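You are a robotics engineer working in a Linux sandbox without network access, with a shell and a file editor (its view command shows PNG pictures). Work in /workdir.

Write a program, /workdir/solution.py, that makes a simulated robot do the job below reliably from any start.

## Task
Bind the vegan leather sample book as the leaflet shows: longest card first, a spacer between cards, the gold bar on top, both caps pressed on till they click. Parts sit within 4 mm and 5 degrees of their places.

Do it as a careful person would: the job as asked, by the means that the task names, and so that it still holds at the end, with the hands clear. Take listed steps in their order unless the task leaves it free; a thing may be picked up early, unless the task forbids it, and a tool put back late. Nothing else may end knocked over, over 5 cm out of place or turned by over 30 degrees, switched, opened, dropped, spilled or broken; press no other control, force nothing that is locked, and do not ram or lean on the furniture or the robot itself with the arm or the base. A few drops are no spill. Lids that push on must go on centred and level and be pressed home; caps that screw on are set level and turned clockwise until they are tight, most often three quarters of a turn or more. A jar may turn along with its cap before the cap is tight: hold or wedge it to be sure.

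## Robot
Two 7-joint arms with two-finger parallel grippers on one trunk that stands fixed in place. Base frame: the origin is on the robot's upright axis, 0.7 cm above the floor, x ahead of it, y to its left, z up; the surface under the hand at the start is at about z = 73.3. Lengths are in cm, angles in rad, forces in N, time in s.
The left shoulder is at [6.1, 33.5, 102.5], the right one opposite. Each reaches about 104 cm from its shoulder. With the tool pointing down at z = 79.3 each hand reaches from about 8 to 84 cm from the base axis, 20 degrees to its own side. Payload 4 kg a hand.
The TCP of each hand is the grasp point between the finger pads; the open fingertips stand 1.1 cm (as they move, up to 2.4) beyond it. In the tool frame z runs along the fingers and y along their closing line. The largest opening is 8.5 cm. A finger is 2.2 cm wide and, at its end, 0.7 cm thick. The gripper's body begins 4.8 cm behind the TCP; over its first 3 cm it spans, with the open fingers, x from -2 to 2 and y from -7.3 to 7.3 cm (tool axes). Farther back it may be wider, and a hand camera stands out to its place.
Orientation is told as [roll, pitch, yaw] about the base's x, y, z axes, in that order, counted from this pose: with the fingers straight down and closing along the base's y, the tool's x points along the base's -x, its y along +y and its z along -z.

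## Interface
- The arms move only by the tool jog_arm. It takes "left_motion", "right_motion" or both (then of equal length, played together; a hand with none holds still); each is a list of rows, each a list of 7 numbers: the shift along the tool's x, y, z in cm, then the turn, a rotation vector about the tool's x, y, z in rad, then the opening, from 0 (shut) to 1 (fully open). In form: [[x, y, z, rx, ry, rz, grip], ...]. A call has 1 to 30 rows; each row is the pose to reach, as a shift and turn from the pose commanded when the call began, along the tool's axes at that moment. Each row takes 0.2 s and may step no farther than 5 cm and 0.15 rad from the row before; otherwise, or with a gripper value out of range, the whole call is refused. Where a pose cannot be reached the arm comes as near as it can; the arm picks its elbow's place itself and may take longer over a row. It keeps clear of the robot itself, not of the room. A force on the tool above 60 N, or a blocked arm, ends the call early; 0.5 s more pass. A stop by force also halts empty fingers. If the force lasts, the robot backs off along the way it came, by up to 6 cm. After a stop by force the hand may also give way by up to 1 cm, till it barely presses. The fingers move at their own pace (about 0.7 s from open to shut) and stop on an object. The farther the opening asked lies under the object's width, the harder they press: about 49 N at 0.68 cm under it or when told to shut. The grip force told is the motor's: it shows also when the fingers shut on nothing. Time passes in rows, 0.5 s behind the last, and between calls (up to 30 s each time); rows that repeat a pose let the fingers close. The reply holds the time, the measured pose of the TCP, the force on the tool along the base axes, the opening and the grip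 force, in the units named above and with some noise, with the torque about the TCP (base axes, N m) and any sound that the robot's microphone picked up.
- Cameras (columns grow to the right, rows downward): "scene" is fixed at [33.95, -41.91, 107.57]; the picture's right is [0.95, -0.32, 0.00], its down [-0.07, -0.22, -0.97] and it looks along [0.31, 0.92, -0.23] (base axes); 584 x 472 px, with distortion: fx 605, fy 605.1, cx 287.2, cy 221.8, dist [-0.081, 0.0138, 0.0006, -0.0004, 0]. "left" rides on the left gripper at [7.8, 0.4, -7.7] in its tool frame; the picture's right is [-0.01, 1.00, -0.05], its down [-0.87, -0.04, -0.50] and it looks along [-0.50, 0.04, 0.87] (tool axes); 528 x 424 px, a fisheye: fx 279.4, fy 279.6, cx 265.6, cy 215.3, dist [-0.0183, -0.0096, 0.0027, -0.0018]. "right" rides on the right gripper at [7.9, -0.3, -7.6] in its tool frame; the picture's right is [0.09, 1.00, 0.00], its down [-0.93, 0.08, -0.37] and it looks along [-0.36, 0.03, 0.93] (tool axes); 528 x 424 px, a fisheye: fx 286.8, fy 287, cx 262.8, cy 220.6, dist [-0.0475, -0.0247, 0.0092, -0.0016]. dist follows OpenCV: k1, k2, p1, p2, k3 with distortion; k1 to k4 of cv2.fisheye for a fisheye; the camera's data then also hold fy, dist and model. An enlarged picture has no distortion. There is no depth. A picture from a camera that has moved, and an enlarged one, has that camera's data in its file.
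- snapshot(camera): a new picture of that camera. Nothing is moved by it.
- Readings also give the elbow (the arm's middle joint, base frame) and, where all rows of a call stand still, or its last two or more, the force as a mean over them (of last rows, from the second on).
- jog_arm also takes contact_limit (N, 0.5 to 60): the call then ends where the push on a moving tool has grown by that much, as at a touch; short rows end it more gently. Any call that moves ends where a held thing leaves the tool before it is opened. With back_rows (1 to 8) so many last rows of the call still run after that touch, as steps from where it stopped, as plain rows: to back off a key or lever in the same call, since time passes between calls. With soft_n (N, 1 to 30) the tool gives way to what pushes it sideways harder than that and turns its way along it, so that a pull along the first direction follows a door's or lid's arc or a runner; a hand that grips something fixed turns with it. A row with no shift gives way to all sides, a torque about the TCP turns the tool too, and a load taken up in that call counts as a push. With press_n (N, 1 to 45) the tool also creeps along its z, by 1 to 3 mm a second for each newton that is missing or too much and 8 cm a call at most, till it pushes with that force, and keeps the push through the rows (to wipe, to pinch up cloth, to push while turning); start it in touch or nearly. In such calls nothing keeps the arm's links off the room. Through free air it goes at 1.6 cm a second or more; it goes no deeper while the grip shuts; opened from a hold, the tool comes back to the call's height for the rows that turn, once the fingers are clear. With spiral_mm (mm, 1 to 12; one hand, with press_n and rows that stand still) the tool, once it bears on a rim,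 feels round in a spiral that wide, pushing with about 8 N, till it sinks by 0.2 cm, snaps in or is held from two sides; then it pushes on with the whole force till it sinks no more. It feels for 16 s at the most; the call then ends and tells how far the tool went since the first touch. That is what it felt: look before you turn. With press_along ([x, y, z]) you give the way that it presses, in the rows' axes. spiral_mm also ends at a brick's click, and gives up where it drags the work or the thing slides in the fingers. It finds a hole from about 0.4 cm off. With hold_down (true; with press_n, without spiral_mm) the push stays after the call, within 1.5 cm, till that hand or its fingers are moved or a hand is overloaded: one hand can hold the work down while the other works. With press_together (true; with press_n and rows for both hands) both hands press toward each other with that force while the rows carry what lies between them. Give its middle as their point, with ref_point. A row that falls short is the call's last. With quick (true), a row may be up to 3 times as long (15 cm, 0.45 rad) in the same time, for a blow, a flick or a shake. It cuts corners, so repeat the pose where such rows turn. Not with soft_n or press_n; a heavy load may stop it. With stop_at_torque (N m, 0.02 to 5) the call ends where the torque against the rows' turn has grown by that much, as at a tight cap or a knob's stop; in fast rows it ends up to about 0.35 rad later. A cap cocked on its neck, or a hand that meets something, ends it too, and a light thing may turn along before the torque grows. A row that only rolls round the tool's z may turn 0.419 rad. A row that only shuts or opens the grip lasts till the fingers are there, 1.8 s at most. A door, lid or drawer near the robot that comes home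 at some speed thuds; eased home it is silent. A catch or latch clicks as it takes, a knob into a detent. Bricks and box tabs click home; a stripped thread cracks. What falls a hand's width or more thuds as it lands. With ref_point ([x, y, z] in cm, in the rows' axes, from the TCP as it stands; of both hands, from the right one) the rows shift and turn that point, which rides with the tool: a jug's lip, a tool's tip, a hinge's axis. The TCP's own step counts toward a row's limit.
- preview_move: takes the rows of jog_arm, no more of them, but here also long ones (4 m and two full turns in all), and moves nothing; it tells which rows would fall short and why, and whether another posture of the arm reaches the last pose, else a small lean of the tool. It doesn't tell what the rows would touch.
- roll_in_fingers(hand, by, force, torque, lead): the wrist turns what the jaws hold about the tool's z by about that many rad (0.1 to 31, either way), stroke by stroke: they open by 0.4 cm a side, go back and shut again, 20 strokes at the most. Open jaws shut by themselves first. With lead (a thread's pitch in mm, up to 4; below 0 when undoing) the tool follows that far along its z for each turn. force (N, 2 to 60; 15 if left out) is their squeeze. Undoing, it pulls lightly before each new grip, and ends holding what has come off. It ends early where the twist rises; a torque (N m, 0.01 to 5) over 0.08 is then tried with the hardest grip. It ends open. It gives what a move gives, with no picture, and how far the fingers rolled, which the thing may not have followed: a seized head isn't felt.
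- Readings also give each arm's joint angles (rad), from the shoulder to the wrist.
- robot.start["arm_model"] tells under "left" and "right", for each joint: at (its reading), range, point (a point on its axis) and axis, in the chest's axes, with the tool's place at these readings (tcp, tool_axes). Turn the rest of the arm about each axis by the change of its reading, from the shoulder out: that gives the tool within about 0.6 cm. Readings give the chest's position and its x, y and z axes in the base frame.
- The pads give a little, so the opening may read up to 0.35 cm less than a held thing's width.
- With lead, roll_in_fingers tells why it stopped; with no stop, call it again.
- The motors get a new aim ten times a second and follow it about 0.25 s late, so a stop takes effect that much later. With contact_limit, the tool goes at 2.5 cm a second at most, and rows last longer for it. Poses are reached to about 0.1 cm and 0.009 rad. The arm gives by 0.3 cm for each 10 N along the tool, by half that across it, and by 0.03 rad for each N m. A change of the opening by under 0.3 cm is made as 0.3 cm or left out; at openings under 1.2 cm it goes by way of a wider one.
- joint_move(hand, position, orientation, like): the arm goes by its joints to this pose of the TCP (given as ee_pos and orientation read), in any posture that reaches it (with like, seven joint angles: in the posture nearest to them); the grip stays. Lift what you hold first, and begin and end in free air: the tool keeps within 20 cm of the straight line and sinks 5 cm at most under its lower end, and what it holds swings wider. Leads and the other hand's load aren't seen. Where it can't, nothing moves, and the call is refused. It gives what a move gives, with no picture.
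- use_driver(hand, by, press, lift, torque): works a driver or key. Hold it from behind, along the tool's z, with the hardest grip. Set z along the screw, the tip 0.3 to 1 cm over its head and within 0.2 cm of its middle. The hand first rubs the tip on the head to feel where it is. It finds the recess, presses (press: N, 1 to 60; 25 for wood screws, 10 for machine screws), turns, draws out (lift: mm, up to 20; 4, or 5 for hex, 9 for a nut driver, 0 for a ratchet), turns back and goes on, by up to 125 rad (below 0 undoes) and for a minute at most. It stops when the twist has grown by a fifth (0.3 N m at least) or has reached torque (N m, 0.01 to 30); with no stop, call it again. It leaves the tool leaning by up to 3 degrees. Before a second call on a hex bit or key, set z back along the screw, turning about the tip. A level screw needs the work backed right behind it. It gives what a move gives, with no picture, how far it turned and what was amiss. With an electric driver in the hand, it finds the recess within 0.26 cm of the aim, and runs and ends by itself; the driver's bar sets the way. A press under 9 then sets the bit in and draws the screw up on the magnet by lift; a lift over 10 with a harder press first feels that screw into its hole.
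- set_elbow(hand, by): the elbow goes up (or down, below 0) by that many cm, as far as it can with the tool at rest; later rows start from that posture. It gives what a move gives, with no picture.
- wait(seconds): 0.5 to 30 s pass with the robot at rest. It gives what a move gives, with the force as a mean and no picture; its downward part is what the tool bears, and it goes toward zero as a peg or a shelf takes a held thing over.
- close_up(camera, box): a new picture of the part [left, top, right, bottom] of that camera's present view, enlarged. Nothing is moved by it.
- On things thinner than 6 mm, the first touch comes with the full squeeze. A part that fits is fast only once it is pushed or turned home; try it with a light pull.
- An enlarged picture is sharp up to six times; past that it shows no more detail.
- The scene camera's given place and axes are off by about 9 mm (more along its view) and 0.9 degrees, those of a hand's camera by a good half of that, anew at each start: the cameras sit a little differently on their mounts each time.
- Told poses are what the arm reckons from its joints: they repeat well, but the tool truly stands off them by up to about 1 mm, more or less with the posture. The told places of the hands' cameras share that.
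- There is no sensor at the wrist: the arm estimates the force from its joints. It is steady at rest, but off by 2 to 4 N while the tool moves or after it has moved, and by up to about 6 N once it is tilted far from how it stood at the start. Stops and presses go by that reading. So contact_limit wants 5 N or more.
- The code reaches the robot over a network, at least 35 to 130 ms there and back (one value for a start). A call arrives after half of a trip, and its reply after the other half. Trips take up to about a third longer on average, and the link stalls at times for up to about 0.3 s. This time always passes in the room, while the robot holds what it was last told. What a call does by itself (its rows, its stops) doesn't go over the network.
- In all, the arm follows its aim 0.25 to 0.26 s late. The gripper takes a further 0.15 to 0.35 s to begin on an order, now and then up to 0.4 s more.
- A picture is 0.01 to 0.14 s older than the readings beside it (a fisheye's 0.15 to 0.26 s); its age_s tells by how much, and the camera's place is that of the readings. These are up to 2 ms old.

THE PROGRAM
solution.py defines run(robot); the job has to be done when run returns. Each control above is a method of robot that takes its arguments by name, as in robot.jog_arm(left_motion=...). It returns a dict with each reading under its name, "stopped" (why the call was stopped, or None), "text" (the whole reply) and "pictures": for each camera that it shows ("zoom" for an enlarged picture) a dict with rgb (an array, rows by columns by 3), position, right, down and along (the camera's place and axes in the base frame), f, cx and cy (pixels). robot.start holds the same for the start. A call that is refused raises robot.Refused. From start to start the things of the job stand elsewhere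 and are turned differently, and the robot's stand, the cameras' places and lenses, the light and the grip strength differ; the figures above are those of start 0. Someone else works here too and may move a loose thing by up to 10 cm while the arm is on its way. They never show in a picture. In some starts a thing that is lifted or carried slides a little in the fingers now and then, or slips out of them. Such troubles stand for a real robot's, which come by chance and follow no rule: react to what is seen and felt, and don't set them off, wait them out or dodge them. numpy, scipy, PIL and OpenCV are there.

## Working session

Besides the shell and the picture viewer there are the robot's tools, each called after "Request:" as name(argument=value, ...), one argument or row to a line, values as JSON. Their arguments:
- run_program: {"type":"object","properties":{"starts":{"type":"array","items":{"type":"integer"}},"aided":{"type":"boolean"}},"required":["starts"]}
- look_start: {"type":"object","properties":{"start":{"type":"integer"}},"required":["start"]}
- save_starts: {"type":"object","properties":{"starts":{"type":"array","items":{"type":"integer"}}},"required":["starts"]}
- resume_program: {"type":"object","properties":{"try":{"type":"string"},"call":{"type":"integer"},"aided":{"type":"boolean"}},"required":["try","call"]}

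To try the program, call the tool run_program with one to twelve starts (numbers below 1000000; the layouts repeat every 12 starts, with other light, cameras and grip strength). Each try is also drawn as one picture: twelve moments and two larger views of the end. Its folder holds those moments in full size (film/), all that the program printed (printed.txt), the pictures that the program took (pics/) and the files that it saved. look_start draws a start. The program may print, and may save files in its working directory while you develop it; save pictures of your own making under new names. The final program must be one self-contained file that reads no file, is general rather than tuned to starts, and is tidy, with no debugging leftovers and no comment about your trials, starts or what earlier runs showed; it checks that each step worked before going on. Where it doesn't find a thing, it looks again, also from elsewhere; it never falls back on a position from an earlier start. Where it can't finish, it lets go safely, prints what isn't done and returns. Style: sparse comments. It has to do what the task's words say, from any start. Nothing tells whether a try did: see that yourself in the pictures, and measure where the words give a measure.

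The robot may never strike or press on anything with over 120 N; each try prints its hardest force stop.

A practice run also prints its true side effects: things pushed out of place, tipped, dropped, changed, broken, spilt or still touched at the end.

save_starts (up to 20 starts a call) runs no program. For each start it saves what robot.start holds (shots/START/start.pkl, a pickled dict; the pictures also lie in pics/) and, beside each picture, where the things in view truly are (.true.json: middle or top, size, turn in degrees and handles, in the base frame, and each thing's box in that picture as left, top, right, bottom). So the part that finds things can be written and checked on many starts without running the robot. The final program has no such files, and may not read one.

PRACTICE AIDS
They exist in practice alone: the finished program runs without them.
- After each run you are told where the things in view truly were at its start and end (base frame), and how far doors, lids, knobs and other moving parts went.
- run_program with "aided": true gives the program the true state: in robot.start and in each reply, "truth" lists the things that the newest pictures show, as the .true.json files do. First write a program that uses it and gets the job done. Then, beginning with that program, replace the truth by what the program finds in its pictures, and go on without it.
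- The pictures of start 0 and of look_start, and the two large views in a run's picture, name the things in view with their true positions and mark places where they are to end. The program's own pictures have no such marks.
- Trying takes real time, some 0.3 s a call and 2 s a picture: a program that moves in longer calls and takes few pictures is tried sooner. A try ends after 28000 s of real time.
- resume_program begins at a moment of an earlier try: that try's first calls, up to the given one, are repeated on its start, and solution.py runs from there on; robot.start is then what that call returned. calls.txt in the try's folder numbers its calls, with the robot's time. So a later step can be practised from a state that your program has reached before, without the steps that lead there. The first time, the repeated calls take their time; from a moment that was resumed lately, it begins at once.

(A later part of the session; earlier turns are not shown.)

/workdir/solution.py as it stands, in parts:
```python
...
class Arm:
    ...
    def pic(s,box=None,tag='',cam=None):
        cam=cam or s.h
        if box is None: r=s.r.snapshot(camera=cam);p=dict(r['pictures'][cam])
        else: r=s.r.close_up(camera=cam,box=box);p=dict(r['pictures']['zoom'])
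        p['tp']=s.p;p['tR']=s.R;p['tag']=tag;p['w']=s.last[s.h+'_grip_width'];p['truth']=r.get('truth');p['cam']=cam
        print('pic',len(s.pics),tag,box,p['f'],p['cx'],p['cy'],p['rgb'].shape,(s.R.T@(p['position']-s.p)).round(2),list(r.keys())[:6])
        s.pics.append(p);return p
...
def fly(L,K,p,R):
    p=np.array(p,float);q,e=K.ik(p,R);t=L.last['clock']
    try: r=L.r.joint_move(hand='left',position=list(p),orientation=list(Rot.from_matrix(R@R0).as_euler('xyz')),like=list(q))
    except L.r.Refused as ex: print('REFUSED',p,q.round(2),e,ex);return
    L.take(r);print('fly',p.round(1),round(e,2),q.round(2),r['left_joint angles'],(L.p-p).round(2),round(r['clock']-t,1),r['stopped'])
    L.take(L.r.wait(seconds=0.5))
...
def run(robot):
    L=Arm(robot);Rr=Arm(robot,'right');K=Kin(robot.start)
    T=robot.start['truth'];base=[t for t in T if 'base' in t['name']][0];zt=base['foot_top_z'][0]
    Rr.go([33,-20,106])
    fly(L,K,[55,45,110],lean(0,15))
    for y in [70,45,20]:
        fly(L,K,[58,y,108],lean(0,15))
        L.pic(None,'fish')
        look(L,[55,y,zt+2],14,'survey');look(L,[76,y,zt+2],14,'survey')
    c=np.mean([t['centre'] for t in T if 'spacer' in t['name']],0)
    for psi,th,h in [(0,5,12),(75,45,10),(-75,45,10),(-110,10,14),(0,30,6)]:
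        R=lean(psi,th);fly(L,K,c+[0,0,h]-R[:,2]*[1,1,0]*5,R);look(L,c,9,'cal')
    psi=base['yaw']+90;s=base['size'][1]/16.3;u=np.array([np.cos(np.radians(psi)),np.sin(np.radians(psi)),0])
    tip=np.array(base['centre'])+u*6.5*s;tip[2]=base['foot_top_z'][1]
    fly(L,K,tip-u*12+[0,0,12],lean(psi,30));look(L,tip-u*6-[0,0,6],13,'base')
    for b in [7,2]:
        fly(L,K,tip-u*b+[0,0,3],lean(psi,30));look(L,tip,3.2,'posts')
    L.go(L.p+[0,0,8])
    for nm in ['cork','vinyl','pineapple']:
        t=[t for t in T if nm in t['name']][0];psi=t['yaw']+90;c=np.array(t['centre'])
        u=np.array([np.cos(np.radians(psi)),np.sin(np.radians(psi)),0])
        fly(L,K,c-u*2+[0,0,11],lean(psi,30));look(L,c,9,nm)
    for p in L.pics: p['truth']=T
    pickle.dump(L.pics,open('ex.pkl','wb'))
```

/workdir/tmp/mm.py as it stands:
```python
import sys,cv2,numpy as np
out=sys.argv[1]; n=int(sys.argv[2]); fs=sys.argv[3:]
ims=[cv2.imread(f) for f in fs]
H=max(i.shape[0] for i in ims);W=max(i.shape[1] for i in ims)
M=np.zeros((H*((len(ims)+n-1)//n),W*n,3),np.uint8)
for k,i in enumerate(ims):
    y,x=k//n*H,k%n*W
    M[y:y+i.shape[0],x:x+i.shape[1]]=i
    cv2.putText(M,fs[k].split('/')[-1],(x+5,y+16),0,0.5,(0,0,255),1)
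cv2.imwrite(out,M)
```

Request:
run_program(
  starts=[16],
  aided=true,
)

```text
start 16: the program ran to its end; ended at 81 s after 52 calls; force stops 0; side effects: none; picture: runs/005_start16/film.png
truly, at the start (base frame, cm): sample book base middle [81.1, 36.5, 78.3], turned -105.0 degrees; cork sample card middle [83.8, 63.4, 76.3], turned -101.0 degrees; spacer strip middle [55.0, 46.9, 76.2], turned 178.0 degrees; vinyl sample card middle [76.6, 23.3, 76.3], turned -93.0 degrees; spacer strip middle [55.5, 42.3, 76.2], turned 22.0 degrees; pineapple sample card middle [76.9, 14.8, 76.3], turned -93.0 degrees; spacer strip middle [55.5, 37.6, 76.2], turned -7.0 degrees; grape sample card middle [84.1, 54.6, 76.3], turned -101.0 degrees; spacer strip middle [56.0, 32.4, 76.2], turned 177.0 degrees; cactus sample card middle [60.9, 24.2, 76.3], turned -93.0 degrees; spacer strip middle [63.1, 47.9, 76.2], turned 166.0 degrees; mushroom sample card middle [69.6, 66.2, 76.3], turned -101.0 degrees; spacer strip middle [63.0, 42.6, 76.2], turned -179.0 degrees; algae sample card middle [61.7, 15.5, 76.3], turned -93.0 degrees; spacer strip middle [64.0, 38.0, 76.2], turned 12.0 degrees; apple sample card middle [69.2, 57.5, 76.3], turned -101.0 degrees
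truly, at the end (base frame, cm): sample book base middle [81.1, 36.5, 78.3], turned -105.0 degrees; cork sample card middle [83.8, 63.4, 76.3], turned -101.0 degrees; spacer strip middle [55.0, 46.9, 76.2], turned 178.0 degrees; vinyl sample card middle [76.6, 23.3, 76.3], turned -93.0 degrees; spacer strip middle [55.5, 42.3, 76.2], turned 22.0 degrees; pineapple sample card middle [76.9, 14.8, 76.3], turned -93.0 degrees; spacer strip middle [55.5, 37.6, 76.2], turned -7.0 degrees; grape sample card middle [84.1, 54.6, 76.3], turned -101.0 degrees; spacer strip middle [56.0, 32.4, 76.2], turned 177.0 degrees; cactus sample card middle [60.9, 24.2, 76.3], turned -93.0 degrees; spacer strip middle [63.1, 47.9, 76.2], turned 166.0 degrees; mushroom sample card middle [69.6, 66.2, 76.3], turned -101.0 degrees; spacer strip middle [63.0, 42.6, 76.2], turned -179.0 degrees; algae sample card middle [61.7, 15.5, 76.3], turned -93.0 degrees; spacer strip middle [64.0, 38.0, 76.2], turned 12.0 degrees; apple sample card middle [69.2, 57.5, 76.3], turned -101.0 degrees
.49 times; it has an f, cx and cy of its own', 'truth', 'pictures']
fly [56.4 41.1 82.2] 0.0 [-0.38  0.59 -0.2   2.14  0.07 -0.09  0.17] [-0.379, 0.592, -0.201, 2.136, 0.093, -0.087, 0.148] [-0.03 -0.02  0.  ] 6.6 None
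pic 13 cal [134, 132, 393, 387] 387.3 270.0 160.1 (528, 528, 3) [ 7.96 -0.15 -7.43] ['stopped', 'text', '1.49 times; it has an f, cx and cy of its own', 'truth', 'pictures']
fly [76.3 37.8 94.3] 0.0 [-0.22  0.72 -0.11  1.29 -0.21  0.66  0.55] [-0.225, 0.719, -0.122, 1.29, -0.197, 0.663, 0.539] [-0.01  0.    0.03] 3.0 None
pic 14 base [154, 124, 372, 342] 531.8 271.8 215.8 (528, 528, 3) [ 7.97 -0.16 -7.4 ] ['stopped', 'text', '2.05 times; it has an f, cx and cy of its own', 'truth', 'pictures']
fly [81.1 36.5 85.3] 0.0 [-0.19  0.93 -0.12  1.18 -0.18  0.56  0.52] [-0.18, 0.927, -0.113, 1.175, -0.192, 0.564, 0.532] [ 0.06 -0.02  0.02] 1.4 None
pic 15 posts [207, 131, 323, 243] 1116.1 267.4 395.9 (528, 528, 3) [ 7.94 -0.13 -7.43] ['stopped', 'text', '4.30 times; it has an f, cx and cy of its own', 'truth', 'pictures']
fly [85.9 35.2 85.3] 0.0 [-0.13  1.04 -0.1   0.92 -0.15  0.7   0.46] [-0.126, 1.037, -0.075, 0.923, -0.178, 0.696, 0.473] [-0.02  0.06  0.03] 1.6 None
pic 16 posts [205, 216, 326, 335] 1022.7 265.3 2.1 (528, 528, 3) [ 7.94 -0.15 -7.46] ['stopped', 'text', '3.94 times; it has an f, cx and cy of its own', 'truth', 'pictures']
go [85.93 35.23 93.26] err [ 0.   -0.07 -0.05] [-0.001  0.002  0.   ] None [-0.115, 0.965, -0.058, 0.815, -0.166, 0.876, 0.429] [2.2, 0.2, 0.9] 8.52
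fly [81.8 63.8 87.3] 0.0 [-0.54  1.16 -0.13  0.59 -0.25  1.    0.8 ] [-0.546, 1.159, -0.155, 0.586, -0.223, 1.004, 0.791] [ 0.05 -0.08  0.13] 2.6 None
pic 17 cork [161, 166, 366, 368] 541.8 270.7 122.5 (528, 528, 3) [ 7.97 -0.16 -7.42] ['stopped', 'text', '2.09 times; it has an f, cx and cy of its own', 'truth', 'pictures']
fly [74.6 23.4 87.3] 0.0 [ 0.19  0.75  0.05  1.47  0.06  0.4  -0.16] [0.201, 0.754, 0.068, 1.471, 0.028, 0.394, -0.138] [-0.05  0.07 -0.09] 4.3 None
pic 18 vinyl [162, 163, 367, 367] 543.0 267.7 127.6 (528, 528, 3) [ 7.95 -0.15 -7.44] ['stopped', 'text', '2.09 times; it has an f, cx and cy of its own', 'truth', 'pictures']
fly [74.9 14.9 87.3] 0.0 [ 0.36  0.8   0.1   1.37  0.13  0.47 -0.36] [0.384, 0.799, 0.129, 1.372, 0.091, 0.469, -0.337] [-0.03 -0.04 -0.04] 1.3 None
pic 19 pineapple [162, 164, 368, 367] 539.9 266.2 127.1 (528, 528, 3) [ 7.94 -0.14 -7.41] ['stopped', 'text', '2.08 times; it has an f, cx and cy of its own', 'truth', 'pictures']
```

```bash
cd /workdir; grep -v ^pic runs/005_start16/printed.txt | cut -c1-200; P=runs/005_start16/pics; python3 tmp/mm.py tmp/a.png 4 $(ls $P/*zoom.png | head -16)
```

```text
go [ 33. -20. 106.] err [ 0.   -0.06 -0.04] [ 0.003 -0.002  0.   ] None [0.52, -0.017, 0.079, 1.833, -0.002, 1.323, 2.7] [0.5, 0.6, 0.0] 8.52
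fly [ 55.  45. 110.] 0.0 [-0.3   0.28 -0.01  1.39 -0.07  1.22  0.3 ] [-0.321, 0.278, -0.04, 1.391, -0.072, 1.225, 0.297] [-0.01 -0.03 -0.01] 10.3 None
fly [ 58.  70. 108.] 0.0 [-0.72  0.67 -0.05  0.82 -0.14  1.45  0.69] [-0.716, 0.674, -0.037, 0.819, -0.141, 1.449, 0.691] [0.04 0.06 0.04] 2.3 None
fly [ 58.  45. 108.] 0.0 [-0.28  0.35 -0.01  1.35 -0.07  1.19  0.28] [-0.279, 0.351, -0.019, 1.351, -0.061, 1.189, 0.278] [-0.03 -0.02  0.01] 2.4 None
fly [ 58.  20. 108.] 0.0 [ 0.29  0.36  0.02  1.34  0.07  1.19 -0.3 ] [0.293, 0.358, 0.007, 1.34, 0.08, 1.194, -0.309] [ 0.01 -0.06  0.02] 2.6 None
fly [58.4 41.1 88.2] 0.0 [-0.17  0.62 -0.01  1.55 -0.01  0.89  0.17] [-0.159, 0.618, 0.009, 1.553, -0.026, 0.881, 0.183] [ 0.    0.01 -0.05] 2.2 None
fly [58.  37.7 86.2] 0.0 [ 0.51  0.78  0.28  1.7   0.79  0.9  -2.19] [0.546, 0.789, 0.326, 1.7, 0.757, 0.88, -2.169] [-0.03 -0.02 -0.01] 7.6 None
fly [58.  44.5 86.2] 0.0 [-0.74  0.92 -0.22  1.38 -0.61  1.21  2.21] [-0.745, 0.913, -0.241, 1.389, -0.595, 1.194, 2.199] [-0.03 -0.01 -0.02] 13.4 None
fly [59.2 41.9 90.2] 0.0 [-0.27  0.73 -0.04  1.26 -0.12  1.24  2.21] [-0.295, 0.735, -0.087, 1.265, -0.089, 1.239, 2.182] [ 0.02 -0.03  0.06] 2.4 None
fly [56.4 41.1 82.2] 0.0 [-0.38  0.59 -0.2   2.14  0.07 -0.09  0.17] [-0.379, 0.592, -0.201, 2.136, 0.093, -0.087, 0.148] [-0.03 -0.02  0.  ] 6.6 None
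fly [76.3 37.8 94.3] 0.0 [-0.22  0.72 -0.11  1.29 -0.21  0.66  0.55] [-0.225, 0.719, -0.122, 1.29, -0.197, 0.663, 0.539] [-0.01  0.    0.03] 3.0 None
fly [81.1 36.5 85.3] 0.0 [-0.19  0.93 -0.12  1.18 -0.18  0.56  0.52] [-0.18, 0.927, -0.113, 1.175, -0.192, 0.564, 0.532] [ 0.06 -0.02  0.02] 1.4 None
fly [85.9 35.2 85.3] 0.0 [-0.13  1.04 -0.1   0.92 -0.15  0.7   0.46] [-0.126, 1.037, -0.075, 0.923, -0.178, 0.696, 0.473] [-0.02  0.06  0.03] 1.6 None
go [85.93 35.23 93.26] err [ 0.   -0.07 -0.05] [-0.001  0.002  0.   ] None [-0.115, 0.965, -0.058, 0.815, -0.166, 0.876, 0.429] [2.2, 0.2, 0.9] 8.52
fly [81.8 63.8 87.3] 0.0 [-0.54  1.16 -0.13  0.59 -0.25  1.    0.8 ] [-0.546, 1.159, -0.155, 0.586, -0.223, 1.004, 0.791] [ 0.05 -0.08  0.13] 2.6 None
fly [74.6 23.4 87.3] 0.0 [ 0.19  0.75  0.05  1.47  0.06  0.4  -0.16] [0.201, 0.754, 0.068, 1.471, 0.028, 0.394, -0.138] [-0.05  0.07 -0.09] 4.3 None
fly [74.9 14.9 87.3] 0.0 [ 0.36  0.8   0.1   1.37  0.13  0.47 -0.36] [0.384, 0.799, 0.129, 1.372, 0.091, 0.469, -0.337] [-0.03 -0.04 -0.04] 1.3 None
```

View /workdir/tmp/a.png

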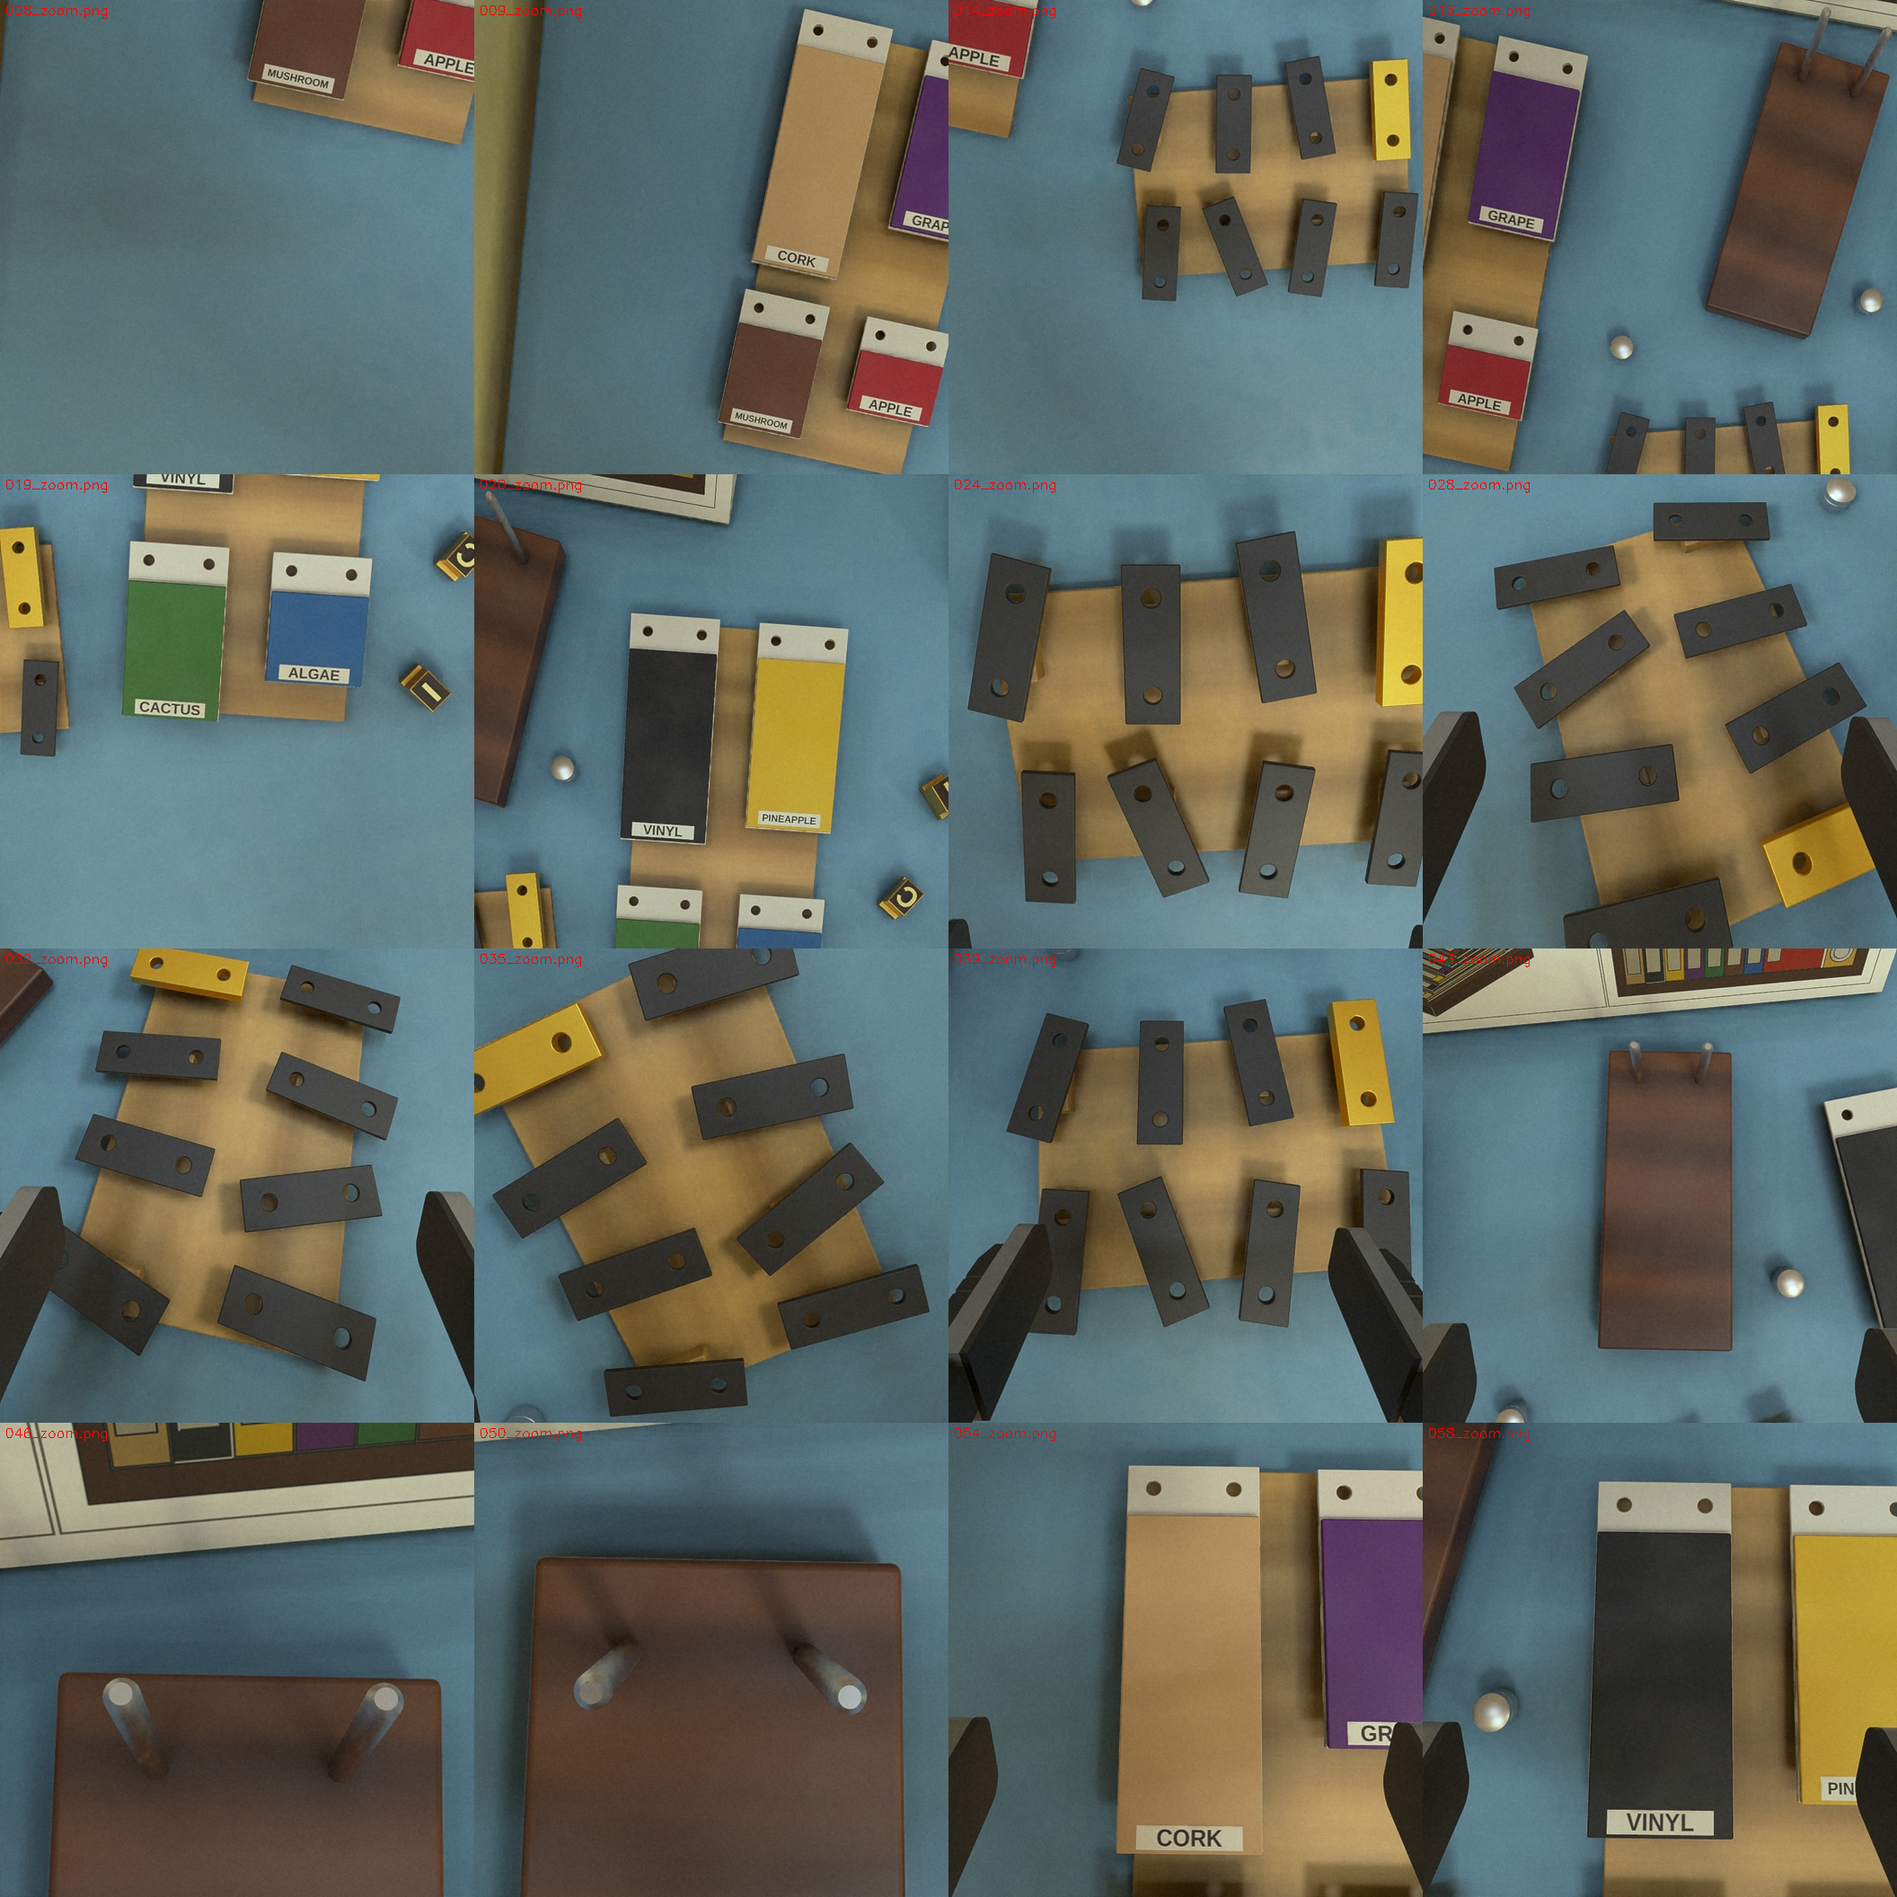

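```bash
cd /workdir; sed -i "s/look(L,\[55,y,zt+2\],14,'survey');look(L,\[76,y,zt+2\],14,'survey')/look(L,[54,y,zt+2],19,'survey');look(L,[77,y,zt+2],19,'survey');look(L,[66,y,zt+2],28,'wide')/; s/look(L,c,9,'cal')/look(L,c,11,'cal')/; s/L.pic(None,'fish')/pass/; s/fly(L,K,\[58,y,108\]/fly(L,K,[60,y,107]/" solution.py; sed -i "s/print('pic',len/0 and print('pic',len/; s/;print('fly'/;0 and print('fly'/" solution.py
```

```text
(no output)
```

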